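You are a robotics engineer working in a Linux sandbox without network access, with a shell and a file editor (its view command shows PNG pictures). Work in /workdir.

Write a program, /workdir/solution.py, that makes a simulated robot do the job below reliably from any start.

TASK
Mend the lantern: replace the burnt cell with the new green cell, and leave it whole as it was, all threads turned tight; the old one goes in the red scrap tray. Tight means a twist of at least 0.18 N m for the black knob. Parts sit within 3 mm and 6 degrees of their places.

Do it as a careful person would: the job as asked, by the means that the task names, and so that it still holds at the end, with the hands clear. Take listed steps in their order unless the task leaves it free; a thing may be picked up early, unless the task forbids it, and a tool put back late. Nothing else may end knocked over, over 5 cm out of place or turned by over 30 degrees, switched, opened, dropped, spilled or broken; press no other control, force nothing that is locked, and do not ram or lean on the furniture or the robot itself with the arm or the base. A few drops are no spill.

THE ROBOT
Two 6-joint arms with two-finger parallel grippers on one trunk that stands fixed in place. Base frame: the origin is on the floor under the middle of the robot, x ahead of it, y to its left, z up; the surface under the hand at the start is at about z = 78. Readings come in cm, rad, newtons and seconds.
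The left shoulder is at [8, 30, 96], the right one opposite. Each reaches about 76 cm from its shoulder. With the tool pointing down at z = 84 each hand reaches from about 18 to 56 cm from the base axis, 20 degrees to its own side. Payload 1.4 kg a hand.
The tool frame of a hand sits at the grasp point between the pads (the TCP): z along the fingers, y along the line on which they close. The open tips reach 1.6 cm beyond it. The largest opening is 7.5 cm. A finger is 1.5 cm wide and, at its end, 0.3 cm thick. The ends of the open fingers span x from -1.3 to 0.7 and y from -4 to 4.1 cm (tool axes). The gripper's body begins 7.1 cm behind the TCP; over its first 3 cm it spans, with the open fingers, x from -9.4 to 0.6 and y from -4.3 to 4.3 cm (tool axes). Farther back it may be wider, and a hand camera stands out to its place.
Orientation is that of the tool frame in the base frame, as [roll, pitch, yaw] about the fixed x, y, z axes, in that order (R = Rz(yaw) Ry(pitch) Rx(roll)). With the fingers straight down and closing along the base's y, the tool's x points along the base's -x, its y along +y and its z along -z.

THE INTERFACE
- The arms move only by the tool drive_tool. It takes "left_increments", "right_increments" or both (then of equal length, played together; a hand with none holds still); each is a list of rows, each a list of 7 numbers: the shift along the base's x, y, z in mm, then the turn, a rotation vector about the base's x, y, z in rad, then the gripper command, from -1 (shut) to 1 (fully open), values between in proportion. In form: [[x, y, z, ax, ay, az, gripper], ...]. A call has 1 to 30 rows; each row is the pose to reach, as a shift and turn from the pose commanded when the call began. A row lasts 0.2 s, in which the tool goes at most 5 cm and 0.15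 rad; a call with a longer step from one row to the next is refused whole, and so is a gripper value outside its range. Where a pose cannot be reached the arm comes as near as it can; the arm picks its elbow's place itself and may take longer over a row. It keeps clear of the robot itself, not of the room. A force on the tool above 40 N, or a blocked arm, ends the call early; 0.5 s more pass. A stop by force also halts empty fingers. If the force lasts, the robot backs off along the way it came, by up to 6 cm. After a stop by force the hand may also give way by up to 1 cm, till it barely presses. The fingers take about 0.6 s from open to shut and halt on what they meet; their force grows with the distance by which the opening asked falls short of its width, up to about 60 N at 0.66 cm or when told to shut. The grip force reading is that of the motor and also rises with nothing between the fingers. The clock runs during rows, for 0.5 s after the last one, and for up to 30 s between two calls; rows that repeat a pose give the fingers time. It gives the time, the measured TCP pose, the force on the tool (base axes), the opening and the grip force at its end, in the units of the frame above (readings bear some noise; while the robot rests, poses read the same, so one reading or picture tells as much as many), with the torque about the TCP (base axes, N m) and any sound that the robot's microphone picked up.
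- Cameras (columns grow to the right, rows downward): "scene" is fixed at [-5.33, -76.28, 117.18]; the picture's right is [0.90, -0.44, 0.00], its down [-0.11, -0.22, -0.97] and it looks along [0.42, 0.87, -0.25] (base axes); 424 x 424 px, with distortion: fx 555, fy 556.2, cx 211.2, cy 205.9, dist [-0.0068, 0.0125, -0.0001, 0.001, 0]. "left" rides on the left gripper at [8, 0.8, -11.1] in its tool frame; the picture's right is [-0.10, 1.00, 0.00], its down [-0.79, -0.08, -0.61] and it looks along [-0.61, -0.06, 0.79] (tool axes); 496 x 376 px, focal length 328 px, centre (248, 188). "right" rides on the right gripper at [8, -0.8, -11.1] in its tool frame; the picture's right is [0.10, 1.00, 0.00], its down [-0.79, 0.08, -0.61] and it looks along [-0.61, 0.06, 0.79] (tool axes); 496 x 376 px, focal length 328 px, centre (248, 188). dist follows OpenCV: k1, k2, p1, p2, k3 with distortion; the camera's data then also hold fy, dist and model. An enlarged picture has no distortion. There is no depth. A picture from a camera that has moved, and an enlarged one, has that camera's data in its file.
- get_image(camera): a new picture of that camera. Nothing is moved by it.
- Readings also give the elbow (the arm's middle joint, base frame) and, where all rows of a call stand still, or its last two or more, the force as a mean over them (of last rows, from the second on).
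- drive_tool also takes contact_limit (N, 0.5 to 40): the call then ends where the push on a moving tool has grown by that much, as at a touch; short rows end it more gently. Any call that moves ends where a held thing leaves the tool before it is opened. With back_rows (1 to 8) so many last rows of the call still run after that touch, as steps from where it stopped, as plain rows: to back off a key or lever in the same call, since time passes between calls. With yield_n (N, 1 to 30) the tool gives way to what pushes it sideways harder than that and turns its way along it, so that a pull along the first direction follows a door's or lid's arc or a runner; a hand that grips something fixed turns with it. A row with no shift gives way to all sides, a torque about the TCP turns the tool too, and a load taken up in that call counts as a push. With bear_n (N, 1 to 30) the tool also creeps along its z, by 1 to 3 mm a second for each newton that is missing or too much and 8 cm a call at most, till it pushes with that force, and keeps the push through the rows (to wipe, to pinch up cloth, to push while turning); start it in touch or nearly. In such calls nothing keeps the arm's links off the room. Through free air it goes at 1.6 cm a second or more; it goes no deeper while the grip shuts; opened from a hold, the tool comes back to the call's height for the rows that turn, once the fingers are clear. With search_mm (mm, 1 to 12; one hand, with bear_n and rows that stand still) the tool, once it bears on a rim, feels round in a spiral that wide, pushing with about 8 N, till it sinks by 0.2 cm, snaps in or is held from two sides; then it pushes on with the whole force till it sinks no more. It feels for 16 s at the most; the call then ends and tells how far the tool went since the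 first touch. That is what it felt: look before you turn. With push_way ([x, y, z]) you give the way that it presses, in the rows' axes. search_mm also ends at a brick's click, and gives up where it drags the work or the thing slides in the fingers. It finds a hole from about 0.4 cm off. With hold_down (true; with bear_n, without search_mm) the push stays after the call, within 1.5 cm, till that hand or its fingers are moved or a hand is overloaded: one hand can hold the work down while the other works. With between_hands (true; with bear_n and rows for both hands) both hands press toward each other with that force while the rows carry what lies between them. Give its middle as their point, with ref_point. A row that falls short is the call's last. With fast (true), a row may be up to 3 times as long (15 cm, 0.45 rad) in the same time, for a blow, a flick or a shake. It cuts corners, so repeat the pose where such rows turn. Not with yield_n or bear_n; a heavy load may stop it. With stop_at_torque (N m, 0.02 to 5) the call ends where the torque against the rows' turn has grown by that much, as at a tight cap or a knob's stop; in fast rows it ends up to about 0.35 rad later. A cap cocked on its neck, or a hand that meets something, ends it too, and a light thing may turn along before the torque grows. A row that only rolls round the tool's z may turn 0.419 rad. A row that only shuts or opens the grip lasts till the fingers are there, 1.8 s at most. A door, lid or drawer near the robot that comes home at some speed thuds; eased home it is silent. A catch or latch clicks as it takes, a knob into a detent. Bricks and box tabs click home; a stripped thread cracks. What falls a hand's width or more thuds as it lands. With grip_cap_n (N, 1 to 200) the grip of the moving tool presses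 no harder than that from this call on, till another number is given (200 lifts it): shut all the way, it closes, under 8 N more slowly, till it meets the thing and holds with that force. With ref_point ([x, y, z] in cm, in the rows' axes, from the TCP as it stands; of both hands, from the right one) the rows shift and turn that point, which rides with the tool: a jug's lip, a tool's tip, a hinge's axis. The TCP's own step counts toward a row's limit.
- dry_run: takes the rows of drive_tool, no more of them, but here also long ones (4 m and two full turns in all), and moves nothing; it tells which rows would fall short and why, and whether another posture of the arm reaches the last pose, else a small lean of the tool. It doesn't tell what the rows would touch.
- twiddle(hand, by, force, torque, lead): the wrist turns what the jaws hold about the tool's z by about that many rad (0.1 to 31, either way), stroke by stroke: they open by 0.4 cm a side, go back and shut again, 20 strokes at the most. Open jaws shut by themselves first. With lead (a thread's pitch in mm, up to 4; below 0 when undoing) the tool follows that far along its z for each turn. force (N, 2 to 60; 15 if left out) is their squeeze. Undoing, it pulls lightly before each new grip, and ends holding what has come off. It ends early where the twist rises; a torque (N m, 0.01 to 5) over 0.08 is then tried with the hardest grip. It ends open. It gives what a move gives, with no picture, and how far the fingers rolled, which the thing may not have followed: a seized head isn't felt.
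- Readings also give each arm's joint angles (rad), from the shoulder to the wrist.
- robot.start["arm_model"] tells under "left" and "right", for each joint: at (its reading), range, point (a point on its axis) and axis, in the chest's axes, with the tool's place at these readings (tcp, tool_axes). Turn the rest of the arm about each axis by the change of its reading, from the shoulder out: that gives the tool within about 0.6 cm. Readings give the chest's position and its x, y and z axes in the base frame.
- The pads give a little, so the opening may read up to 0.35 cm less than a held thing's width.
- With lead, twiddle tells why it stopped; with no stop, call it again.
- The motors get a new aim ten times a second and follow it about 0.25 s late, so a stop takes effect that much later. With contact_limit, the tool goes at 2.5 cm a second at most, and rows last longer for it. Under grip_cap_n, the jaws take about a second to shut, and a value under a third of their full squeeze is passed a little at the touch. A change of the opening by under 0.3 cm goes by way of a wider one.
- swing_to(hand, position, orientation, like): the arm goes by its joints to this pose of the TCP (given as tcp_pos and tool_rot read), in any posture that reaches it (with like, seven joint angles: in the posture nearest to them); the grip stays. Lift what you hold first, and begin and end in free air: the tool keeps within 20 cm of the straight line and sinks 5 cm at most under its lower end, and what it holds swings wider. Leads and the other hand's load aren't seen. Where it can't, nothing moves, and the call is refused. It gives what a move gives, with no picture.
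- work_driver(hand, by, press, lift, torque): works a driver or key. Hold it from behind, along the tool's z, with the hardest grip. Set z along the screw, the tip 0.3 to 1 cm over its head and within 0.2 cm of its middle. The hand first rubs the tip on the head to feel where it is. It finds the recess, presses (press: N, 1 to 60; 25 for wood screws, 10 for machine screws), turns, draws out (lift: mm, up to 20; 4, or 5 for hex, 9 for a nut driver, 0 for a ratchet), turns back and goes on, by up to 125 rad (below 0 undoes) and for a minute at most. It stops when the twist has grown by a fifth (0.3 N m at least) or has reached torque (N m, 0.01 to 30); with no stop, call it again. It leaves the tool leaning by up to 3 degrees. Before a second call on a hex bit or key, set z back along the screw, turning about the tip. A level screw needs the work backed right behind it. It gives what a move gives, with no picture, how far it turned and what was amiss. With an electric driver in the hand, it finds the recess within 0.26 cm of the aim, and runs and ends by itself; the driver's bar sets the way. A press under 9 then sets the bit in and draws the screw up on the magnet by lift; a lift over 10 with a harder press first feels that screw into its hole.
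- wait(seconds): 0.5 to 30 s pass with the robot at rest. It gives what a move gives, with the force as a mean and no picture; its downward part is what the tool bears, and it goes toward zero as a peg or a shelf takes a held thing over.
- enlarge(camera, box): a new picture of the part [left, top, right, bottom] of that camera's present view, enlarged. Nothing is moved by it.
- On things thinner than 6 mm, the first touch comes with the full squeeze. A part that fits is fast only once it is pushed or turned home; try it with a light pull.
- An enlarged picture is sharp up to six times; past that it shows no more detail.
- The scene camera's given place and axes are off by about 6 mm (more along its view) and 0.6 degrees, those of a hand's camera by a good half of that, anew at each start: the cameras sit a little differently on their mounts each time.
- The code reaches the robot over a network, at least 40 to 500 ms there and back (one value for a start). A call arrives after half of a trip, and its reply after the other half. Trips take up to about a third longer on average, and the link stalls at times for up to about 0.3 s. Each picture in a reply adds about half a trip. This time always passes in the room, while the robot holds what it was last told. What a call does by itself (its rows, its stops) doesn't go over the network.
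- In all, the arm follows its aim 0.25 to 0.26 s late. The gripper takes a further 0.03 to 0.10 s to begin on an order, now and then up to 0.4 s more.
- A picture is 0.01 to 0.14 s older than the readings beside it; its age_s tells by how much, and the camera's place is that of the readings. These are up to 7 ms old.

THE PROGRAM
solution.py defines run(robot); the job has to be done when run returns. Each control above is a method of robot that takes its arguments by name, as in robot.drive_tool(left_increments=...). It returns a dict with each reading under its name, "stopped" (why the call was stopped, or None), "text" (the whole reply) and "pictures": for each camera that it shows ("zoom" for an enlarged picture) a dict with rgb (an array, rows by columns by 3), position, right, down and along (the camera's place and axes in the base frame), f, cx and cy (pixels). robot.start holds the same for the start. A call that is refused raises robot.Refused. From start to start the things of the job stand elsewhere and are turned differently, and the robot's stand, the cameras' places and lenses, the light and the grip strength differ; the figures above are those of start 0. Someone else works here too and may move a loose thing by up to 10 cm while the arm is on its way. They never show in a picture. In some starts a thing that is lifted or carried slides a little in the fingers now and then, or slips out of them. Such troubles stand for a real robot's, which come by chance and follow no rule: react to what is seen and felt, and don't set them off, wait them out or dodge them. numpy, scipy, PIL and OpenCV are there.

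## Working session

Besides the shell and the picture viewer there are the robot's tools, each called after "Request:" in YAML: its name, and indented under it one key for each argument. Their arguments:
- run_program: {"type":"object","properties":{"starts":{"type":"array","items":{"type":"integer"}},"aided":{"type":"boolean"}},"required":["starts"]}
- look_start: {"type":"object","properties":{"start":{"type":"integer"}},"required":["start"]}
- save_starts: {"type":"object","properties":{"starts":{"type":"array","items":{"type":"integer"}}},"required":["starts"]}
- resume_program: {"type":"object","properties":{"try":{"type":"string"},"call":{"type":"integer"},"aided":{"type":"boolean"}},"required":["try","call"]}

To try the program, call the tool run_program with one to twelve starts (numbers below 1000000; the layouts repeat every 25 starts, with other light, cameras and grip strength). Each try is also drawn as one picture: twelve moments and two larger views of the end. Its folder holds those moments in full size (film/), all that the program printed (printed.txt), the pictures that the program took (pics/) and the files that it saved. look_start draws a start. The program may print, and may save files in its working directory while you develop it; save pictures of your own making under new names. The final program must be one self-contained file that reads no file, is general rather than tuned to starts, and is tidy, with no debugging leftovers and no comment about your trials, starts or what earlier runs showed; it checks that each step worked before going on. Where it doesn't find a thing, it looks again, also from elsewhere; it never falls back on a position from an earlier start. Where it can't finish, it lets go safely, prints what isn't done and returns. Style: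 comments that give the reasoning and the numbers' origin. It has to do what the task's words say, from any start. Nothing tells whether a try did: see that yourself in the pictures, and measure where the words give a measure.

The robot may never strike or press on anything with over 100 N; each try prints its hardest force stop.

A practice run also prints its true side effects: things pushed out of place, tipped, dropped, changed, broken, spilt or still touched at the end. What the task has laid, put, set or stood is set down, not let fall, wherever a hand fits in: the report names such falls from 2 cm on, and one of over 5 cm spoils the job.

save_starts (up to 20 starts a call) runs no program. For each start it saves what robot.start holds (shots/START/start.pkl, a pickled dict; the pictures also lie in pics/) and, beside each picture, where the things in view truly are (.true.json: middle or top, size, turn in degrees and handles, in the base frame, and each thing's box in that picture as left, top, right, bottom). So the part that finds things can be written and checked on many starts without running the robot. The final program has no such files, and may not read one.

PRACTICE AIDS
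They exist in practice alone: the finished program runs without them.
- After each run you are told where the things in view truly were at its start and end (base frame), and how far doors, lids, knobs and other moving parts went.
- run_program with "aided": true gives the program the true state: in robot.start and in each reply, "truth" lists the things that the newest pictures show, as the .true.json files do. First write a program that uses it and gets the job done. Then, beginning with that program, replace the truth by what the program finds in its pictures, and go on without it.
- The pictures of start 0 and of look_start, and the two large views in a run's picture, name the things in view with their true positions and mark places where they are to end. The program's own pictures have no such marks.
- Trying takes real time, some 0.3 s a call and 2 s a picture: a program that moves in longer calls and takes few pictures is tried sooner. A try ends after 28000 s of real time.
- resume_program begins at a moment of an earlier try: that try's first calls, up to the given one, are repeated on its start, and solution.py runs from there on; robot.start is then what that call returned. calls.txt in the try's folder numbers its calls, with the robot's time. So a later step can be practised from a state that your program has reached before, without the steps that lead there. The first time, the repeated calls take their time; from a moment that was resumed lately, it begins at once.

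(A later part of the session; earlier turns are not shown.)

Request:
run_program:
  starts: [25,30,44,27,29,31,32,34,36,37,40,42]
  aided: true

```text
start 25: the program ran to its end; ended at 946 s after 535 calls; force stops 0; side effects: none; picture: runs/017_start25/film.png
truly, at the start (base frame, cm): green cell middle [31.6, -0.4, 82.0], turned 160.0 degrees; light tower middle [43.5, 15.0, 86.9], turned -90.0 degrees; lantern globe middle [43.5, 15.0, 88.5], turned -90.0 degrees; lantern hat middle [43.5, 15.0, 91.4], turned -90.0 degrees; black knob middle [43.5, 15.0, 93.4], turned -90.0 degrees; red scrap tray top [42.5, -13.5, 79.2], turned -90.0 degrees; lantern body middle [43.5, 15.0, 86.2], turned -90.0 degrees; grey rework board middle [42.5, 15.0, 79.5], turned -90.0 degrees; battery lead middle [42.5, -45.6, 79.0], turned to -0.0 degrees (shut 0.0, open 110.0); battery lead middle [43.4, -45.8, 79.1], turned to 0.0 degrees (shut 0.0, open 110.0); red scrap tray middle [42.5, -13.5, 80.5], turned -90.0 degrees; battery middle [50.1, -48.0, 79.3], turned 3.0 degrees; driver board middle [47.7, -50.2, 78.6], turned to 0.0 degrees (shut 0.0, open 170.0); battery middle [54.7, -48.0, 79.3], turned 6.0 degrees; battery tray middle [46.5, -55.0, 79.1], turned -90.0 degrees; driver board middle [57.6, -49.8, 78.6], turned to -0.0 degrees (shut 0.0, open 170.0)
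truly, at the end (base frame, cm): light tower middle [42.0, 15.2, 86.9], turned -88.0 degrees; lantern globe middle [42.0, 15.2, 88.5], turned -89.0 degrees; lantern hat middle [42.0, 15.2, 91.4], turned -89.0 degrees; black knob middle [42.1, 15.2, 93.4], turned 61.0 degrees; burnt cell middle [43.6, -15.1, 82.4], turned 131.0 degrees; red scrap tray top [42.4, -13.5, 79.2], turned -90.0 degrees; battery middle [33.8, -48.0, 79.3], turned -4.0 degrees; lantern body middle [42.1, 15.2, 86.2], turned -96.0 degrees; driver board middle [35.9, -50.0, 78.6], turned to -0.0 degrees (shut 0.0, open 170.0); driver board middle [41.2, -48.2, 78.6], turned to -0.0 degrees (shut 0.0, open 170.0); grey rework board middle [42.4, 15.0, 79.5], turned -90.0 degrees; battery middle [43.7, -50.4, 79.3], turned 174.0 degrees; driver board middle [33.2, -59.8, 78.6], turned to -0.0 degrees (shut 0.0, open 170.0); battery middle [35.9, -61.6, 79.3], turned -173.0 degrees; driver board middle [47.7, -50.2, 78.6], turned to 0.0 degrees (shut 0.0, open 170.0); battery middle [50.1, -48.0, 79.3], turned 3.0 degrees
truly, parts that move: battery lead turns from 0 (shut) to 110 (open) degrees: -0 at the start, -0 to -0 on the way, -0 at the end; battery lead turns from 0 (shut) to 110 (open) degrees: 0 at the start, 0 to 0 on the way, 0 at the end; driver board turns from 0 (shut) to 170 (open) degrees: 0 at the start, 0 to 0 on the way, 0 at the end; driver board turns from 0 (shut) to 170 (open) degrees: -0 at the start, -0 to -0 on the way, -0 at the end; driver board turns from 0 (shut) to 170 (open) degrees: 0 at the start, 0 to 0 on the way, 0 at the end; driver board turns from 0 (shut) to 170 (open) degrees: -0 at the start, -0 to -0 on the way, -0 at the end; driver board turns from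 0 (shut) to 170 (open) degrees: -0 at the start, -0 to -0 on the way, -0 at the end; green press button slides from 0 (shut) to 5 (open) mm: -0 at the start, -0 to -0 on the way, -0 at the end
The lantern is mended.

start 30: the program ran to its end; ended at 1513 s after 761 calls; force stops 0; side effects: ln body was pushed out of place; picture: runs/017_start30/film.png
truly, at the start (base frame, cm): green cell middle [51.9, -13.7, 82.0], turned -141.0 degrees; light tower middle [48.5, 5.0, 86.9], turned -90.0 degrees; lantern globe middle [48.5, 5.0, 88.5], turned -90.0 degrees; lantern hat middle [48.5, 5.0, 91.4], turned -90.0 degrees; black knob middle [48.5, 5.0, 93.4], turned -90.0 degrees; red scrap tray top [47.5, -23.5, 79.2], turned -90.0 degrees; red scrap tray middle [47.5, -23.5, 80.5], turned -90.0 degrees; lantern body middle [48.5, 5.0, 86.2], turned -90.0 degrees; grey rework board middle [47.5, 5.0, 79.5], turned -90.0 degrees; battery middle [38.8, -58.0, 79.3], turned -4.0 degrees; driver board middle [40.9, -60.0, 78.6], turned to -0.0 degrees (shut 0.0, open 170.0); battery middle [48.7, -60.4, 79.3], turned 174.0 degrees; green press button middle [74.6, -29.1, 85.7], slid to -0.0 (shut 0.0, open 0.5); battery middle [59.7, -58.0, 79.3], turned 6.0 degrees; thin nylon block middle [75.5, -37.8, 84.0], turned -78.0 degrees; battery tray middle [51.5, -65.0, 79.1], turned -90.0 degrees
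truly, at the end (base frame, cm): light tower middle [39.0, 23.3, 86.9], turned 104.0 degrees; lantern globe middle [38.9, 23.4, 88.5], turned 103.0 degrees; lantern hat middle [39.0, 23.4, 91.4], turned 102.0 degrees; black knob middle [39.0, 23.4, 93.4], turned -2.0 degrees; burnt cell middle [44.6, -24.7, 82.4], turned 120.0 degrees; red scrap tray top [47.4, -23.5, 79.2], turned -90.0 degrees; lantern body middle [39.0, 23.4, 86.2], turned 38.0 degrees; red scrap tray middle [47.4, -23.5, 80.5], turned -90.0 degrees; battery middle [38.8, -58.0, 79.3], turned -4.0 degrees; driver board middle [40.9, -60.0, 78.6], turned to -0.0 degrees (shut 0.0, open 170.0); driver board middle [46.2, -58.2, 78.6], turned to -0.0 degrees (shut 0.0, open 170.0); grey rework board middle [47.4, 5.0, 79.5], turned -90.0 degrees; battery middle [48.7, -60.4, 79.3], turned 174.0 degrees; driver board middle [38.2, -69.8, 78.6], turned to -0.0 degrees (shut 0.0, open 170.0); driver board middle [52.7, -60.2, 78.6], turned to 0.0 degrees (shut 0.0, open 170.0); battery middle [55.1, -58.0, 79.3], turned 3.0 degrees
truly, parts that move: driver board turns from 0 (shut) to 170 (open) degrees: -0 at the start, -0 to -0 on the way, -0 at the end; green press button slides from 0 (shut) to 5 (open) mm: -0 at the start, -0 to -0 on the way, -0 at the end; driver board turns from 0 (shut) to 170 (open) degrees: -0 at the start, -0 to -0 on the way, -0 at the end; driver board turns from 0 (shut) to 170 (open) degrees: -0 at the start, -0 to -0 on the way, -0 at the end; driver board turns from 0 (shut) to 170 (open) degrees: 0 at the start, 0 to 0 on the way, 0 at the end; driver board turns from 0 (shut) to 170 (open) degrees: -0 at the start, -0 to -0 on the way, -0 at the end
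Gave up: the lantern isn't where it was. Not done: screw the knob tight, stand the lantern as it stood, take the hand away.

start 44: the program ran to its end; ended at 1058 s after 600 calls; force stops 0; side effects: none; picture: runs/017_start44/film.png
truly, at the start (base frame, cm): green cell middle [48.5, 22.1, 82.0], turned -157.0 degrees; light tower middle [48.5, 15.0, 86.9], turned -90.0 degrees; lantern globe middle [48.5, 15.0, 88.5], turned -90.0 degrees; lantern hat middle [48.5, 15.0, 91.4], turned -90.0 degrees; black knob middle [48.5, 15.0, 93.4], turned -90.0 degrees; red scrap tray top [50.2, -8.9, 79.2], turned -177.0 degrees; lantern body middle [48.5, 15.0, 86.2], turned -90.0 degrees; battery lead middle [47.5, -45.6, 79.0], turned to -0.0 degrees (shut 0.0, open 110.0); grey rework board middle [47.5, 15.0, 79.5], turned -90.0 degrees; battery lead middle [46.9, -46.1, 78.9], turned to 0.0 degrees (shut 0.0, open 110.0); battery middle [38.8, -48.0, 79.3], turned -4.0 degrees; battery lead middle [48.4, -45.8, 79.1], turned to 0.0 degrees (shut 0.0, open 110.0); battery lead middle [48.8, -46.6, 79.3], turned to 0.0 degrees (shut 0.0, open 110.0); driver board middle [46.2, -48.2, 78.6], turned to -0.0 degrees (shut 0.0, open 170.0); driver board middle [40.9, -50.0, 78.6], turned to -0.0 degrees (shut 0.0, open 170.0); battery middle [48.7, -50.4, 79.3], turned 174.0 degrees
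truly, at the end (base frame, cm): light tower middle [47.5, 15.2, 86.9], turned -81.0 degrees; lantern globe middle [47.4, 15.2, 88.5], turned -82.0 degrees; lantern hat middle [47.4, 15.2, 91.4], turned -78.0 degrees; black knob middle [47.5, 15.1, 93.4], turned -102.0 degrees; burnt cell middle [51.6, -10.2, 82.4], turned 139.0 degrees; red scrap tray top [50.2, -8.9, 79.2], turned -177.0 degrees; battery middle [38.8, -48.0, 79.3], turned -4.0 degrees; driver board middle [40.9, -50.0, 78.6], turned to -0.0 degrees (shut 0.0, open 170.0); lantern body middle [47.5, 15.1, 86.2], turned -87.0 degrees; driver board middle [46.2, -48.2, 78.6], turned to -0.0 degrees (shut 0.0, open 170.0); grey rework board middle [47.5, 15.0, 79.5], turned -90.0 degrees; driver board middle [38.2, -59.8, 78.6], turned to -0.0 degrees (shut 0.0, open 170.0); battery middle [48.7, -50.4, 79.3], turned 174.0 degrees; battery middle [40.9, -61.6, 79.3], turned -173.0 degrees; battery middle [46.3, -59.2, 79.3], turned 9.0 degrees; driver board middle [52.7, -50.2, 78.6], turned to 0.0 degrees (shut 0.0, open 170.0)
truly, parts that move: battery lead turns from 0 (shut) to 110 (open) degrees: -0 at the start, -0 to -0 on the way, -0 at the end; battery lead turns from 0 (shut) to 110 (open) degrees: 0 at the start, 0 to 0 on the way, 0 at the end; battery lead turns from 0 (shut) to 110 (open) degrees: 0 at the start, 0 to 0 on the way, 0 at the end; battery lead turns from 0 (shut) to 110 (open) degrees: 0 at the start, 0 to 0 on the way, 0 at the end; driver board turns from 0 (shut) to 170 (open) degrees: -0 at the start, -0 to -0 on the way, -0 at the end; driver board turns from 0 (shut) to 170 (open) degrees: -0 at the start, -0 to -0 on the way, -0 at the end; driver board turns from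 0 (shut) to 170 (open) degrees: -0 at the start, -0 to -0 on the way, -0 at the end; driver board turns from 0 (shut) to 170 (open) degrees: -0 at the start, -0 to -0 on the way, -0 at the end
The lantern is mended.

start 27: the program ran to its end; ended at 1032 s after 581 calls; force stops 0; side effects: none; picture: runs/017_start27/film.png
truly, at the start (base frame, cm): green cell middle [45.7, 10.3, 82.0], turned 165.0 degrees; light tower middle [48.5, 20.0, 86.9], turned -90.0 degrees; lantern globe middle [48.5, 20.0, 88.5], turned -90.0 degrees; lantern hat middle [48.5, 20.0, 91.4], turned -90.0 degrees; black knob middle [48.5, 20.0, 93.4], turned -90.0 degrees; lantern body middle [48.5, 20.0, 86.2], turned -90.0 degrees; battery middle [38.8, -43.0, 79.3], turned -4.0 degrees; battery lead middle [47.5, -40.6, 79.0], turned to -0.0 degrees (shut 0.0, open 110.0); battery lead middle [46.9, -41.1, 78.9], turned to 0.0 degrees (shut 0.0, open 110.0); battery lead middle [48.4, -40.8, 79.1], turned to 0.0 degrees (shut 0.0, open 110.0); grey rework board middle [47.5, 20.0, 79.5], turned -90.0 degrees; battery lead middle [48.8, -41.6, 79.3], turned to 0.0 degrees (shut 0.0, open 110.0); driver board middle [46.2, -43.2, 78.6], turned to -0.0 degrees (shut 0.0, open 170.0); driver board middle [40.9, -45.0, 78.6], turned to -0.0 degrees (shut 0.0, open 170.0); battery middle [48.7, -45.4, 79.3], turned 174.0 degrees; battery middle [55.1, -43.0, 79.3], turned 3.0 degrees
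truly, at the end (base frame, cm): light tower middle [47.4, 19.8, 86.9], turned -82.0 degrees; lantern globe middle [47.3, 19.8, 88.5], turned -82.0 degrees; lantern hat middle [47.4, 19.8, 91.4], turned -82.0 degrees; black knob middle [47.4, 19.8, 93.4], turned -99.0 degrees; burnt cell middle [48.2, -9.0, 82.4], turned 135.0 degrees; red scrap tray top [47.5, -8.5, 79.2], turned -90.0 degrees; battery middle [38.8, -43.0, 79.3], turned -4.0 degrees; driver board middle [40.9, -45.0, 78.6], turned to -0.0 degrees (shut 0.0, open 170.0); lantern body middle [47.4, 19.8, 86.2], turned -88.0 degrees; driver board middle [38.2, -54.8, 78.6], turned to -0.0 degrees (shut 0.0, open 170.0); driver board middle [46.2, -43.2, 78.6], turned to -0.0 degrees (shut 0.0, open 170.0); grey rework board middle [47.5, 20.0, 79.5], turned -90.0 degrees; battery middle [40.9, -56.6, 79.3], turned -173.0 degrees; battery middle [48.7, -45.4, 79.3], turned 174.0 degrees; battery middle [46.3, -54.2, 79.3], turned 9.0 degrees; driver board middle [52.7, -45.2, 78.6], turned to 0.0 degrees (shut 0.0, open 170.0)
truly, parts that move: battery lead turns from 0 (shut) to 110 (open) degrees: -0 at the start, -0 to -0 on the way, -0 at the end; battery lead turns from 0 (shut) to 110 (open) degrees: 0 at the start, 0 to 0 on the way, 0 at the end; battery lead turns from 0 (shut) to 110 (open) degrees: 0 at the start, 0 to 0 on the way, 0 at the end; battery lead turns from 0 (shut) to 110 (open) degrees: 0 at the start, 0 to 0 on the way, 0 at the end; driver board turns from 0 (shut) to 170 (open) degrees: -0 at the start, -0 to -0 on the way, -0 at the end; driver board turns from 0 (shut) to 170 (open) degrees: -0 at the start, -0 to -0 on the way, -0 at the end; driver board turns from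 0 (shut) to 170 (open) degrees: 0 at the start, 0 to 0 on the way, 0 at the end; battery lead turns from 0 (shut) to 110 (open) degrees: 0 at the start, 0 to 0 on the way, 0 at the end
The lantern is mended.

start 29: the program ran to its end; ended at 1155 s after 663 calls; force stops 0; side effects: none; picture: runs/017_start29/film.png
truly, at the start (base frame, cm): green cell middle [38.6, 15.9, 82.0], turned 54.0 degrees; light tower middle [48.5, 15.0, 86.9], turned -90.0 degrees; lantern globe middle [48.5, 15.0, 88.5], turned -90.0 degrees; lantern hat middle [48.5, 15.0, 91.4], turned -90.0 degrees; black knob middle [48.5, 15.0, 93.4], turned -90.0 degrees; red scrap tray top [53.6, -4.7, 79.2], turned 77.0 degrees; lantern body middle [48.5, 15.0, 86.2], turned -90.0 degrees; battery lead middle [47.5, -45.6, 79.0], turned to -0.0 degrees (shut 0.0, open 110.0); grey rework board middle [47.5, 15.0, 79.5], turned -90.0 degrees; battery lead middle [46.9, -46.1, 78.9], turned to 0.0 degrees (shut 0.0, open 110.0); battery middle [38.8, -48.0, 79.3], turned -4.0 degrees; battery lead middle [48.8, -46.6, 79.3], turned to 0.0 degrees (shut 0.0, open 110.0); driver board middle [46.2, -48.2, 78.6], turned to -0.0 degrees (shut 0.0, open 170.0); battery middle [48.7, -50.4, 79.3], turned 174.0 degrees; battery middle [55.1, -48.0, 79.3], turned 3.0 degrees; driver board middle [52.7, -50.2, 78.6], turned to 0.0 degrees (shut 0.0, open 170.0)
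truly, at the end (base frame, cm): light tower middle [46.9, 14.8, 86.9], turned -75.0 degrees; lantern globe middle [46.9, 14.8, 88.5], turned -77.0 degrees; lantern hat middle [46.9, 14.8, 91.4], turned -77.0 degrees; black knob middle [46.9, 14.7, 93.4], turned -119.0 degrees; burnt cell middle [54.0, -4.7, 82.4], turned 145.0 degrees; red scrap tray top [53.6, -4.7, 79.2], turned 77.0 degrees; battery middle [38.8, -48.0, 79.3], turned -4.0 degrees; driver board middle [40.9, -50.0, 78.6], turned to -0.0 degrees (shut 0.0, open 170.0); lantern body middle [46.9, 14.7, 86.2], turned -88.0 degrees; driver board middle [46.2, -48.2, 78.6], turned to -0.0 degrees (shut 0.0, open 170.0); grey rework board middle [47.5, 15.0, 79.5], turned -90.0 degrees; driver board middle [38.2, -59.8, 78.6], turned to -0.0 degrees (shut 0.0, open 170.0); battery middle [48.7, -50.4, 79.3], turned 174.0 degrees; battery middle [40.9, -61.6, 79.3], turned -173.0 degrees; battery middle [46.3, -59.2, 79.3], turned 9.0 degrees; driver board middle [52.7, -50.2, 78.6], turned to 0.0 degrees (shut 0.0, open 170.0)
truly, parts that move: battery lead turns from 0 (shut) to 110 (open) degrees: -0 at the start, -0 to -0 on the way, -0 at the end; battery lead turns from 0 (shut) to 110 (open) degrees: 0 at the start, 0 to 0 on the way, 0 at the end; battery lead turns from 0 (shut) to 110 (open) degrees: 0 at the start, 0 to 0 on the way, 0 at the end; driver board turns from 0 (shut) to 170 (open) degrees: -0 at the start, -0 to -0 on the way, -0 at the end; driver board turns from 0 (shut) to 170 (open) degrees: 0 at the start, 0 to 0 on the way, 0 at the end; driver board turns from 0 (shut) to 170 (open) degrees: -0 at the start, -0 to -0 on the way, -0 at the end; driver board turns from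 0 (shut) to 170 (open) degrees: -0 at the start, -0 to -0 on the way, -0 at the end; green press button slides from 0 (shut) to 5 (open) mm: -0 at the start, -0 to -0 on the way, -0 at the end
The lantern is mended.

start 31: the program ran to its end; ended at 988 s after 479 calls; force stops 0; side effects: none; picture: runs/017_start31/film.png
truly, at the start (base frame, cm): green cell middle [51.7, 16.2, 82.0], turned -13.0 degrees; light tower middle [43.5, 25.0, 86.9], turned -90.0 degrees; lantern globe middle [43.5, 25.0, 88.5], turned -90.0 degrees; lantern hat middle [43.5, 25.0, 91.4], turned -90.0 degrees; black knob middle [43.5, 25.0, 93.4], turned -90.0 degrees; battery lead middle [42.5, -35.6, 79.0], turned to -0.0 degrees (shut 0.0, open 110.0); battery lead middle [41.9, -36.1, 78.9], turned to 0.0 degrees (shut 0.0, open 110.0); battery lead middle [43.4, -35.8, 79.1], turned to 0.0 degrees (shut 0.0, open 110.0); battery lead middle [43.8, -36.6, 79.3], turned to 0.0 degrees (shut 0.0, open 110.0); driver board middle [41.2, -38.2, 78.6], turned to -0.0 degrees (shut 0.0, open 170.0); battery middle [33.8, -38.0, 79.3], turned -4.0 degrees; battery middle [43.7, -40.4, 79.3], turned 174.0 degrees; driver board middle [35.9, -40.0, 78.6], turned to -0.0 degrees (shut 0.0, open 170.0); battery lead middle [35.6, -42.1, 78.9], turned to 0.0 degrees (shut 0.0, open 110.0); lantern body middle [43.5, 25.0, 86.2], turned -90.0 degrees; battery middle [50.1, -38.0, 79.3], turned 3.0 degrees
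truly, at the end (base frame, cm): light tower middle [43.1, 25.1, 86.9], turned -90.0 degrees; lantern globe middle [43.1, 25.0, 88.5], turned -90.0 degrees; lantern hat middle [43.0, 25.1, 91.4], turned -87.0 degrees; black knob middle [43.0, 25.1, 93.4], turned -119.0 degrees; burnt cell middle [42.9, -4.4, 82.4], turned 139.0 degrees; battery middle [33.8, -38.0, 79.3], turned -4.0 degrees; driver board middle [35.9, -40.0, 78.6], turned to -0.0 degrees (shut 0.0, open 170.0); lantern body middle [43.0, 25.1, 86.2], turned -92.0 degrees; driver board middle [33.2, -49.8, 78.6], turned to -0.0 degrees (shut 0.0, open 170.0); driver board middle [41.2, -38.2, 78.6], turned to -0.0 degrees (shut 0.0, open 170.0); grey rework board middle [42.5, 25.0, 79.5], turned -90.0 degrees; battery middle [35.9, -51.6, 79.3], turned -173.0 degrees; battery middle [43.7, -40.4, 79.3], turned 174.0 degrees; battery middle [41.3, -49.2, 79.3], turned 9.0 degrees; driver board middle [47.7, -40.2, 78.6], turned to 0.0 degrees (shut 0.0, open 170.0); battery tray middle [46.5, -45.0, 79.1], turned -90.0 degrees
truly, parts that move: battery lead turns from 0 (shut) to 110 (open) degrees: -0 at the start, -0 to -0 on the way, -0 at the end; battery lead turns from 0 (shut) to 110 (open) degrees: 0 at the start, 0 to 0 on the way, 0 at the end; battery lead turns from 0 (shut) to 110 (open) degrees: 0 at the start, 0 to 0 on the way, 0 at the end; battery lead turns from 0 (shut) to 110 (open) degrees: 0 at the start, 0 to 0 on the way, 0 at the end; driver board turns from 0 (shut) to 170 (open) degrees: -0 at the start, -0 to -0 on the way, -0 at the end; driver board turns from 0 (shut) to 170 (open) degrees: -0 at the start, -0 to -0 on the way, -0 at the end; battery lead turns from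 0 (shut) to 110 (open) degrees: 0 at the start, 0 to 0 on the way, 0 at the end; driver board turns from 0 (shut) to 170 (open) degrees: 0 at the start, 0 to 0 on the way, 0 at the end
The lantern is mended.

start 32: the program ran to its end; ended at 536 s after 274 calls; force stops 0; side effects: none; picture: runs/017_start32/film.png
truly, at the start (base frame, cm): green cell middle [40.6, 35.3, 82.0], turned -167.0 degrees; light tower middle [43.5, 25.0, 86.9], turned -90.0 degrees; lantern globe middle [43.5, 25.0, 88.5], turned -90.0 degrees; lantern hat middle [43.5, 25.0, 91.4], turned -90.0 degrees; black knob middle [43.5, 25.0, 93.4], turned -90.0 degrees; battery lead middle [42.5, -35.6, 79.0], turned to -0.0 degrees (shut 0.0, open 110.0); battery lead middle [41.9, -36.1, 78.9], turned to 0.0 degrees (shut 0.0, open 110.0); battery lead middle [43.4, -35.8, 79.1], turned to 0.0 degrees (shut 0.0, open 110.0); battery lead middle [43.8, -36.6, 79.3], turned to 0.0 degrees (shut 0.0, open 110.0); driver board middle [41.2, -38.2, 78.6], turned to -0.0 degrees (shut 0.0, open 170.0); battery middle [33.8, -38.0, 79.3], turned -4.0 degrees; battery middle [43.7, -40.4, 79.3], turned 174.0 degrees; driver board middle [35.9, -40.0, 78.6], turned to -0.0 degrees (shut 0.0, open 170.0); lantern body middle [43.5, 25.0, 86.2], turned -90.0 degrees; battery middle [50.1, -38.0, 79.3], turned 3.0 degrees; driver board middle [47.7, -40.2, 78.6], turned to 0.0 degrees (shut 0.0, open 170.0)
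truly, at the end (base frame, cm): green cell middle [40.6, 35.3, 82.0], turned -167.0 degrees; light tower middle [43.4, 24.8, 86.9], turned -86.0 degrees; lantern globe middle [43.5, 24.9, 88.5], turned -85.0 degrees; lantern hat middle [43.5, 24.8, 91.4], turned -86.0 degrees; black knob middle [37.3, 43.3, 79.6], turned -55.0 degrees; red scrap tray top [46.3, 1.6, 79.2], turned 127.0 degrees; battery middle [33.8, -38.0, 79.3], turned -4.0 degrees; driver board middle [35.9, -40.0, 78.6], turned to -0.0 degrees (shut 0.0, open 170.0); lantern body middle [43.5, 24.8, 86.2], turned -86.0 degrees; driver board middle [33.2, -49.8, 78.6], turned to -0.0 degrees (shut 0.0, open 170.0); driver board middle [41.2, -38.2, 78.6], turned to -0.0 degrees (shut 0.0, open 170.0); grey rework board middle [42.5, 25.0, 79.5], turned -90.0 degrees; battery middle [35.9, -51.6, 79.3], turned -173.0 degrees; battery middle [43.7, -40.4, 79.3], turned 174.0 degrees; battery middle [41.3, -49.2, 79.3], turned 9.0 degrees; driver board middle [47.7, -40.2, 78.6], turned to 0.0 degrees (shut 0.0, open 170.0)
truly, parts that move: battery lead turns from 0 (shut) to 110 (open) degrees: -0 at the start, -0 to -0 on the way, -0 at the end; battery lead turns from 0 (shut) to 110 (open) degrees: 0 at the start, 0 to 0 on the way, 0 at the end; battery lead turns from 0 (shut) to 110 (open) degrees: 0 at the start, 0 to 0 on the way, 0 at the end; battery lead turns from 0 (shut) to 110 (open) degrees: 0 at the start, 0 to 0 on the way, 0 at the end; driver board turns from 0 (shut) to 170 (open) degrees: -0 at the start, -0 to -0 on the way, -0 at the end; driver board turns from 0 (shut) to 170 (open) degrees: -0 at the start, -0 to -0 on the way, -0 at the end; driver board turns from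 0 (shut) to 170 (open) degrees: 0 at the start, 0 to 0 on the way, 0 at the end; driver board turns from 0 (shut) to 170 (open) degrees: -0 at the start, -0 to -0 on the way, -0 at the end
Gave up: the hat cannot be found. Not done: take off the hat, take off the light tower, put the burnt cell in the tray, put in the new cell, turn the lantern back, put on the light tower, put on the hat, screw the knob tight, stand the lantern as it stood, take the hand away.

start 34: the program ran to its end; ended at 966 s after 509 calls; force stops 0; side effects: none; picture: runs/017_start34/film.png
truly, at the start (base frame, cm): green cell middle [56.7, 2.7, 82.0], turned -61.0 degrees; light tower middle [48.5, 15.0, 86.9], turned -90.0 degrees; lantern globe middle [48.5, 15.0, 88.5], turned -90.0 degrees; lantern hat middle [48.5, 15.0, 91.4], turned -90.0 degrees; black knob middle [48.5, 15.0, 93.4], turned -90.0 degrees; red scrap tray top [47.5, -13.5, 79.2], turned -90.0 degrees; lantern body middle [48.5, 15.0, 86.2], turned -90.0 degrees; grey rework board middle [47.5, 15.0, 79.5], turned -90.0 degrees; battery lead middle [47.5, -45.6, 79.0], turned to -0.0 degrees (shut 0.0, open 110.0); battery lead middle [46.9, -46.1, 78.9], turned to 0.0 degrees (shut 0.0, open 110.0); red scrap tray middle [47.5, -13.5, 80.5], turned -90.0 degrees; battery middle [38.8, -48.0, 79.3], turned -4.0 degrees; battery lead middle [48.8, -46.6, 79.3], turned to 0.0 degrees (shut 0.0, open 110.0); driver board middle [46.2, -48.2, 78.6], turned to -0.0 degrees (shut 0.0, open 170.0); battery middle [48.7, -50.4, 79.3], turned 174.0 degrees; battery middle [55.1, -48.0, 79.3], turned 3.0 degrees
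truly, at the end (base frame, cm): green cell middle [47.2, 16.3, 82.5], turned -48.0 degrees; green cell middle [49.9, 15.2, 82.5], turned 159.0 degrees; light tower middle [43.2, 26.8, 82.1], turned -72.0 degrees; lantern globe middle [43.3, 26.8, 83.7], turned -72.0 degrees; lantern hat middle [43.6, 40.5, 79.9], turned -47.0 degrees; black knob middle [53.5, 32.4, 79.6], turned 46.0 degrees; burnt cell middle [50.2, -12.6, 80.1], turned 118.0 degrees; red scrap tray top [47.5, -13.5, 79.2], turned -90.0 degrees; battery middle [38.8, -48.0, 79.3], turned -4.0 degrees; driver board middle [40.9, -50.0, 78.6], turned to -0.0 degrees (shut 0.0, open 170.0); lantern body middle [48.6, 15.7, 86.2], turned 159.0 degrees; driver board middle [46.2, -48.2, 78.6], turned to -0.0 degrees (shut 0.0, open 170.0); grey rework board middle [47.5, 15.0, 79.5], turned -90.0 degrees; driver board middle [38.2, -59.8, 78.6], turned to -0.0 degrees (shut 0.0, open 170.0); battery middle [48.7, -50.4, 79.3], turned 174.0 degrees; battery middle [40.9, -61.6, 79.3], turned -173.0 degrees
truly, parts that move: battery lead turns from 0 (shut) to 110 (open) degrees: -0 at the start, -0 to -0 on the way, -0 at the end; battery lead turns from 0 (shut) to 110 (open) degrees: 0 at the start, 0 to 0 on the way, 0 at the end; battery lead turns from 0 (shut) to 110 (open) degrees: 0 at the start, 0 to 0 on the way, 0 at the end; driver board turns from 0 (shut) to 170 (open) degrees: -0 at the start, -0 to -0 on the way, -0 at the end; driver board turns from 0 (shut) to 170 (open) degrees: -0 at the start, -0 to -0 on the way, -0 at the end; driver board turns from 0 (shut) to 170 (open) degrees: 0 at the start, 0 to 0 on the way, 0 at the end; driver board turns from 0 (shut) to 170 (open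) degrees: -0 at the start, -0 to -0 on the way, -0 at the end; green press button slides from 0 (shut) to 5 (open) mm: -0 at the start, -0 to -0 on the way, -0 at the end
Gave up: the new cell cannot be found. Not done: put in the new cell, turn the lantern back, put on the light tower, put on the hat, screw the knob tight, stand the lantern as it stood, take the hand away.

start 36: the program ran to its end; ended at 1146 s after 674 calls; force stops 0; side effects: ln body was pushed out of place; picture: runs/017_start36/film.png
truly, at the start (base frame, cm): green cell middle [40.4, -4.4, 82.0], turned 41.0 degrees; light tower middle [48.5, 10.0, 86.9], turned -90.0 degrees; lantern globe middle [48.5, 10.0, 88.5], turned -90.0 degrees; lantern hat middle [48.5, 10.0, 91.4], turned -90.0 degrees; black knob middle [48.5, 10.0, 93.4], turned -90.0 degrees; red scrap tray top [52.1, -12.9, 79.2], turned 53.0 degrees; red scrap tray middle [52.1, -12.9, 80.5], turned 53.0 degrees; lantern body middle [48.5, 10.0, 86.2], turned -90.0 degrees; grey rework board middle [47.5, 10.0, 79.5], turned -90.0 degrees; battery middle [55.1, -53.0, 79.3], turned 3.0 degrees; battery middle [59.7, -53.0, 79.3], turned 6.0 degrees; battery tray middle [51.5, -60.0, 79.1], turned -90.0 degrees; green press button middle [74.6, -24.1, 85.7], slid to -0.0 (shut 0.0, open 0.5); lantern leaflet middle [72.5, 10.0, 91.3], turned -90.0 degrees
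truly, at the end (base frame, cm): light tower middle [42.6, 13.5, 86.9], turned -80.0 degrees; lantern globe middle [42.6, 13.5, 88.5], turned -80.0 degrees; lantern hat middle [42.6, 13.5, 91.4], turned -81.0 degrees; black knob middle [42.6, 13.5, 93.4], turned -117.0 degrees; burnt cell middle [50.6, -11.5, 82.4], turned 137.0 degrees; red scrap tray top [52.1, -12.9, 79.2], turned 53.0 degrees; lantern body middle [42.6, 13.5, 86.2], turned -94.0 degrees; battery middle [38.8, -53.0, 79.3], turned -4.0 degrees; driver board middle [40.9, -55.0, 78.6], turned to -0.0 degrees (shut 0.0, open 170.0); driver board middle [46.2, -53.2, 78.6], turned to -0.0 degrees (shut 0.0, open 170.0); grey rework board middle [47.5, 10.0, 79.5], turned -90.0 degrees; battery middle [48.7, -55.4, 79.3], turned 174.0 degrees; driver board middle [38.2, -64.8, 78.6], turned to -0.0 degrees (shut 0.0, open 170.0); driver board middle [52.7, -55.2, 78.6], turned to 0.0 degrees (shut 0.0, open 170.0); battery middle [40.9, -66.6, 79.3], turned -173.0 degrees; battery middle [55.1, -53.0, 79.3], turned 3.0 degrees
truly, parts that move: green press button slides from 0 (shut) to 5 (open) mm: -0 at the start, -0 to -0 on the way, -0 at the end; driver board turns from 0 (shut) to 170 (open) degrees: -0 at the start, -0 to -0 on the way, -0 at the end; driver board turns from 0 (shut) to 170 (open) degrees: -0 at the start, -0 to -0 on the way, -0 at the end; driver board turns from 0 (shut) to 170 (open) degrees: 0 at the start, 0 to 0 on the way, 0 at the end; driver board turns from 0 (shut) to 170 (open) degrees: 0 at the start, 0 to 0 on the way, 0 at the end; driver board turns from 0 (shut) to 170 (open) degrees: -0 at the start, -0 to -0 on the way, -0 at the end
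The lantern is mended.

start 37: the program ran to its end; ended at 1097 s after 506 calls; force stops 0; side effects: none; picture: runs/017_start37/film.png
truly, at the start (base frame, cm): green cell middle [49.7, 12.6, 82.0], turned -73.0 degrees; light tower middle [43.5, 25.0, 86.9], turned -90.0 degrees; lantern globe middle [43.5, 25.0, 88.5], turned -90.0 degrees; lantern hat middle [43.5, 25.0, 91.4], turned -90.0 degrees; black knob middle [43.5, 25.0, 93.4], turned -90.0 degrees; red scrap tray top [42.5, -3.5, 79.2], turned -90.0 degrees; battery lead middle [42.5, -35.6, 79.0], turned to -0.0 degrees (shut 0.0, open 110.0); battery lead middle [41.9, -36.1, 78.9], turned to 0.0 degrees (shut 0.0, open 110.0); battery lead middle [43.4, -35.8, 79.1], turned to 0.0 degrees (shut 0.0, open 110.0); battery lead middle [43.8, -36.6, 79.3], turned to 0.0 degrees (shut 0.0, open 110.0); driver board middle [41.2, -38.2, 78.6], turned to -0.0 degrees (shut 0.0, open 170.0); battery middle [33.8, -38.0, 79.3], turned -4.0 degrees; battery middle [43.7, -40.4, 79.3], turned 174.0 degrees; driver board middle [35.9, -40.0, 78.6], turned to -0.0 degrees (shut 0.0, open 170.0); lantern body middle [43.5, 25.0, 86.2], turned -90.0 degrees; battery middle [50.1, -38.0, 79.3], turned 3.0 degrees
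truly, at the end (base frame, cm): light tower middle [43.1, 25.0, 86.9], turned -85.0 degrees; lantern globe middle [43.1, 25.0, 88.5], turned -85.0 degrees; lantern hat middle [43.2, 25.0, 91.4], turned -85.0 degrees; black knob middle [43.1, 25.0, 93.4], turned -109.0 degrees; burnt cell middle [42.3, -3.7, 82.4], turned 134.0 degrees; red scrap tray top [42.5, -3.5, 79.2], turned -90.0 degrees; battery middle [33.8, -38.0, 79.3], turned -4.0 degrees; driver board middle [35.9, -40.0, 78.6], turned to -0.0 degrees (shut 0.0, open 170.0); lantern body middle [43.1, 25.0, 86.2], turned -89.0 degrees; driver board middle [33.2, -49.8, 78.6], turned to -0.0 degrees (shut 0.0, open 170.0); grey rework board middle [42.5, 25.0, 79.5], turned -90.0 degrees; driver board middle [41.2, -38.2, 78.6], turned to -0.0 degrees (shut 0.0, open 170.0); battery middle [35.9, -51.6, 79.3], turned -173.0 degrees; battery middle [43.7, -40.4, 79.3], turned 174.0 degrees; battery middle [41.3, -49.2, 79.3], turned 9.0 degrees; driver board middle [47.7, -40.2, 78.6], turned to 0.0 degrees (shut 0.0, open 170.0)
truly, parts that move: battery lead turns from 0 (shut) to 110 (open) degrees: -0 at the start, -0 to -0 on the way, -0 at the end; battery lead turns from 0 (shut) to 110 (open) degrees: 0 at the start, 0 to 0 on the way, 0 at the end; battery lead turns from 0 (shut) to 110 (open) degrees: 0 at the start, 0 to 0 on the way, 0 at the end; battery lead turns from 0 (shut) to 110 (open) degrees: 0 at the start, 0 to 0 on the way, 0 at the end; driver board turns from 0 (shut) to 170 (open) degrees: -0 at the start, -0 to -0 on the way, -0 at the end; driver board turns from 0 (shut) to 170 (open) degrees: -0 at the start, -0 to -0 on the way, -0 at the end; driver board turns from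 0 (shut) to 170 (open) degrees: 0 at the start, 0 to 0 on the way, 0 at the end; driver board turns from 0 (shut) to 170 (open) degrees: -0 at the start, -0 to -0 on the way, -0 at the end
The lantern is mended.

start 40: the program ran to its end; ended at 782 s after 437 calls; force stops 0; side effects: none; picture: runs/017_start40/film.png
truly, at the start (base frame, cm): green cell middle [42.4, 17.3, 82.0], turned 92.0 degrees; light tower middle [48.5, 20.0, 86.9], turned -90.0 degrees; lantern globe middle [48.5, 20.0, 88.5], turned -90.0 degrees; lantern hat middle [48.5, 20.0, 91.4], turned -90.0 degrees; black knob middle [48.5, 20.0, 93.4], turned -90.0 degrees; red scrap tray top [47.5, -8.5, 79.2], turned -90.0 degrees; lantern body middle [48.5, 20.0, 86.2], turned -90.0 degrees; battery middle [38.8, -43.0, 79.3], turned -4.0 degrees; battery lead middle [46.9, -41.1, 78.9], turned to 0.0 degrees (shut 0.0, open 110.0); grey rework board middle [47.5, 20.0, 79.5], turned -90.0 degrees; driver board middle [46.2, -43.2, 78.6], turned to -0.0 degrees (shut 0.0, open 170.0); driver board middle [40.9, -45.0, 78.6], turned to -0.0 degrees (shut 0.0, open 170.0); battery middle [48.7, -45.4, 79.3], turned 174.0 degrees; driver board middle [52.7, -45.2, 78.6], turned to 0.0 degrees (shut 0.0, open 170.0); red scrap tray middle [47.5, -8.5, 80.5], turned -90.0 degrees; battery tray middle [51.5, -50.0, 79.1], turned -90.0 degrees
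truly, at the end (base frame, cm): light tower middle [48.1, 20.1, 86.9], turned -89.0 degrees; lantern globe middle [48.1, 20.1, 88.5], turned -89.0 degrees; lantern hat middle [51.2, 45.3, 79.9], turned -48.0 degrees; black knob middle [38.9, 9.8, 79.6], turned -98.0 degrees; burnt cell middle [49.1, -8.7, 82.4], turned 136.0 degrees; red scrap tray top [47.5, -8.5, 79.2], turned -90.0 degrees; battery middle [38.8, -43.0, 79.3], turned -4.0 degrees; driver board middle [40.9, -45.0, 78.6], turned to -0.0 degrees (shut 0.0, open 170.0); lantern body middle [48.1, 20.1, 86.2], turned -98.0 degrees; driver board middle [38.2, -54.8, 78.6], turned to -0.0 degrees (shut 0.0, open 170.0); driver board middle [46.2, -43.2, 78.6], turned to -0.0 degrees (shut 0.0, open 170.0); grey rework board middle [47.5, 20.0, 79.5], turned -90.0 degrees; battery middle [40.9, -56.6, 79.3], turned -173.0 degrees; battery middle [48.7, -45.4, 79.3], turned 174.0 degrees; battery middle [46.3, -54.2, 79.3], turned 9.0 degrees; driver board middle [52.7, -45.2, 78.6], turned to 0.0 degrees (shut 0.0, open 170.0)
truly, parts that move: battery lead turns from 0 (shut) to 110 (open) degrees: 0 at the start, 0 to 0 on the way, 0 at the end; driver board turns from 0 (shut) to 170 (open) degrees: -0 at the start, -0 to -0 on the way, -0 at the end; driver board turns from 0 (shut) to 170 (open) degrees: -0 at the start, -0 to -0 on the way, -0 at the end; driver board turns from 0 (shut) to 170 (open) degrees: 0 at the start, 0 to 0 on the way, 0 at the end; driver board turns from 0 (shut) to 170 (open) degrees: -0 at the start, -0 to -0 on the way, -0 at the end; green press button slides from 0 (shut) to 5 (open) mm: -0 at the start, -0 to -0 on the way, -0 at the end
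Gave up: the lantern isn't where it was. Not done: put on the hat, screw the knob tight, stand the lantern as it stood, take the hand away.

start 42: the program ran to its end; ended at 911 s after 494 calls; force stops 0; side effects: none; picture: runs/017_start42/film.png
truly, at the start (base frame, cm): green cell middle [48.2, 18.3, 82.0], turned -17.0 degrees; light tower middle [38.5, 20.0, 86.9], turned -90.0 degrees; lantern globe middle [38.5, 20.0, 88.5], turned -90.0 degrees; lantern hat middle [38.5, 20.0, 91.4], turned -90.0 degrees; black knob middle [38.5, 20.0, 93.4], turned -90.0 degrees; red scrap tray top [37.5, -8.5, 79.2], turned -90.0 degrees; lantern body middle [38.5, 20.0, 86.2], turned -90.0 degrees; battery lead middle [38.4, -40.8, 79.1], turned to 0.0 degrees (shut 0.0, open 110.0); battery lead middle [37.5, -40.6, 79.0], turned to -0.0 degrees (shut 0.0, open 110.0); grey rework board middle [37.5, 20.0, 79.5], turned -90.0 degrees; battery lead middle [38.8, -41.6, 79.3], turned to 0.0 degrees (shut 0.0, open 110.0); battery lead middle [36.9, -41.1, 78.9], turned to 0.0 degrees (shut 0.0, open 110.0); battery middle [45.1, -43.0, 79.3], turned 3.0 degrees; driver board middle [36.2, -43.2, 78.6], turned to -0.0 degrees (shut 0.0, open 170.0); battery middle [38.7, -45.4, 79.3], turned 174.0 degrees; driver board middle [42.7, -45.2, 78.6], turned to 0.0 degrees (shut 0.0, open 170.0)
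truly, at the end (base frame, cm): light tower middle [38.3, 20.3, 86.9], turned -92.0 degrees; lantern globe middle [38.3, 20.3, 88.5], turned -92.0 degrees; lantern hat middle [38.3, 20.3, 91.4], turned -93.0 degrees; black knob middle [38.3, 20.3, 93.4], turned -123.0 degrees; burnt cell middle [38.5, -9.0, 82.4], turned 129.0 degrees; red scrap tray top [37.5, -8.5, 79.2], turned -90.0 degrees; battery middle [28.8, -43.0, 79.3], turned -4.0 degrees; driver board middle [30.9, -45.0, 78.6], turned to -0.0 degrees (shut 0.0, open 170.0); lantern body middle [38.3, 20.3, 86.2], turned -97.0 degrees; driver board middle [36.2, -43.2, 78.6], turned to -0.0 degrees (shut 0.0, open 170.0); battery middle [38.7, -45.4, 79.3], turned 174.0 degrees; grey rework board middle [37.5, 20.0, 79.5], turned -90.0 degrees; driver board middle [28.2, -54.8, 78.6], turned to -0.0 degrees (shut 0.0, open 170.0); driver board middle [42.7, -45.2, 78.6], turned to 0.0 degrees (shut 0.0, open 170.0); battery middle [30.9, -56.6, 79.3], turned -173.0 degrees; battery middle [36.3, -54.2, 79.3], turned 9.0 degrees
truly, parts that move: battery lead turns from 0 (shut) to 110 (open) degrees: 0 at the start, 0 to 0 on the way, 0 at the end; battery lead turns from 0 (shut) to 110 (open) degrees: -0 at the start, -0 to -0 on the way, -0 at the end; battery lead turns from 0 (shut) to 110 (open) degrees: 0 at the start, 0 to 0 on the way, 0 at the end; battery lead turns from 0 (shut) to 110 (open) degrees: 0 at the start, 0 to 0 on the way, 0 at the end; driver board turns from 0 (shut) to 170 (open) degrees: -0 at the start, -0 to -0 on the way, -0 at the end; driver board turns from 0 (shut) to 170 (open) degrees: 0 at the start, 0 to 0 on the way, 0 at the end; battery lead turns from 0 (shut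) to 110 (open) degrees: 0 at the start, 0 to 0 on the way, 0 at the end; driver board turns from 0 (shut) to 170 (open) degrees: -0 at the start, -0 to -0 on the way, -0 at the end
The lantern is mended.
```

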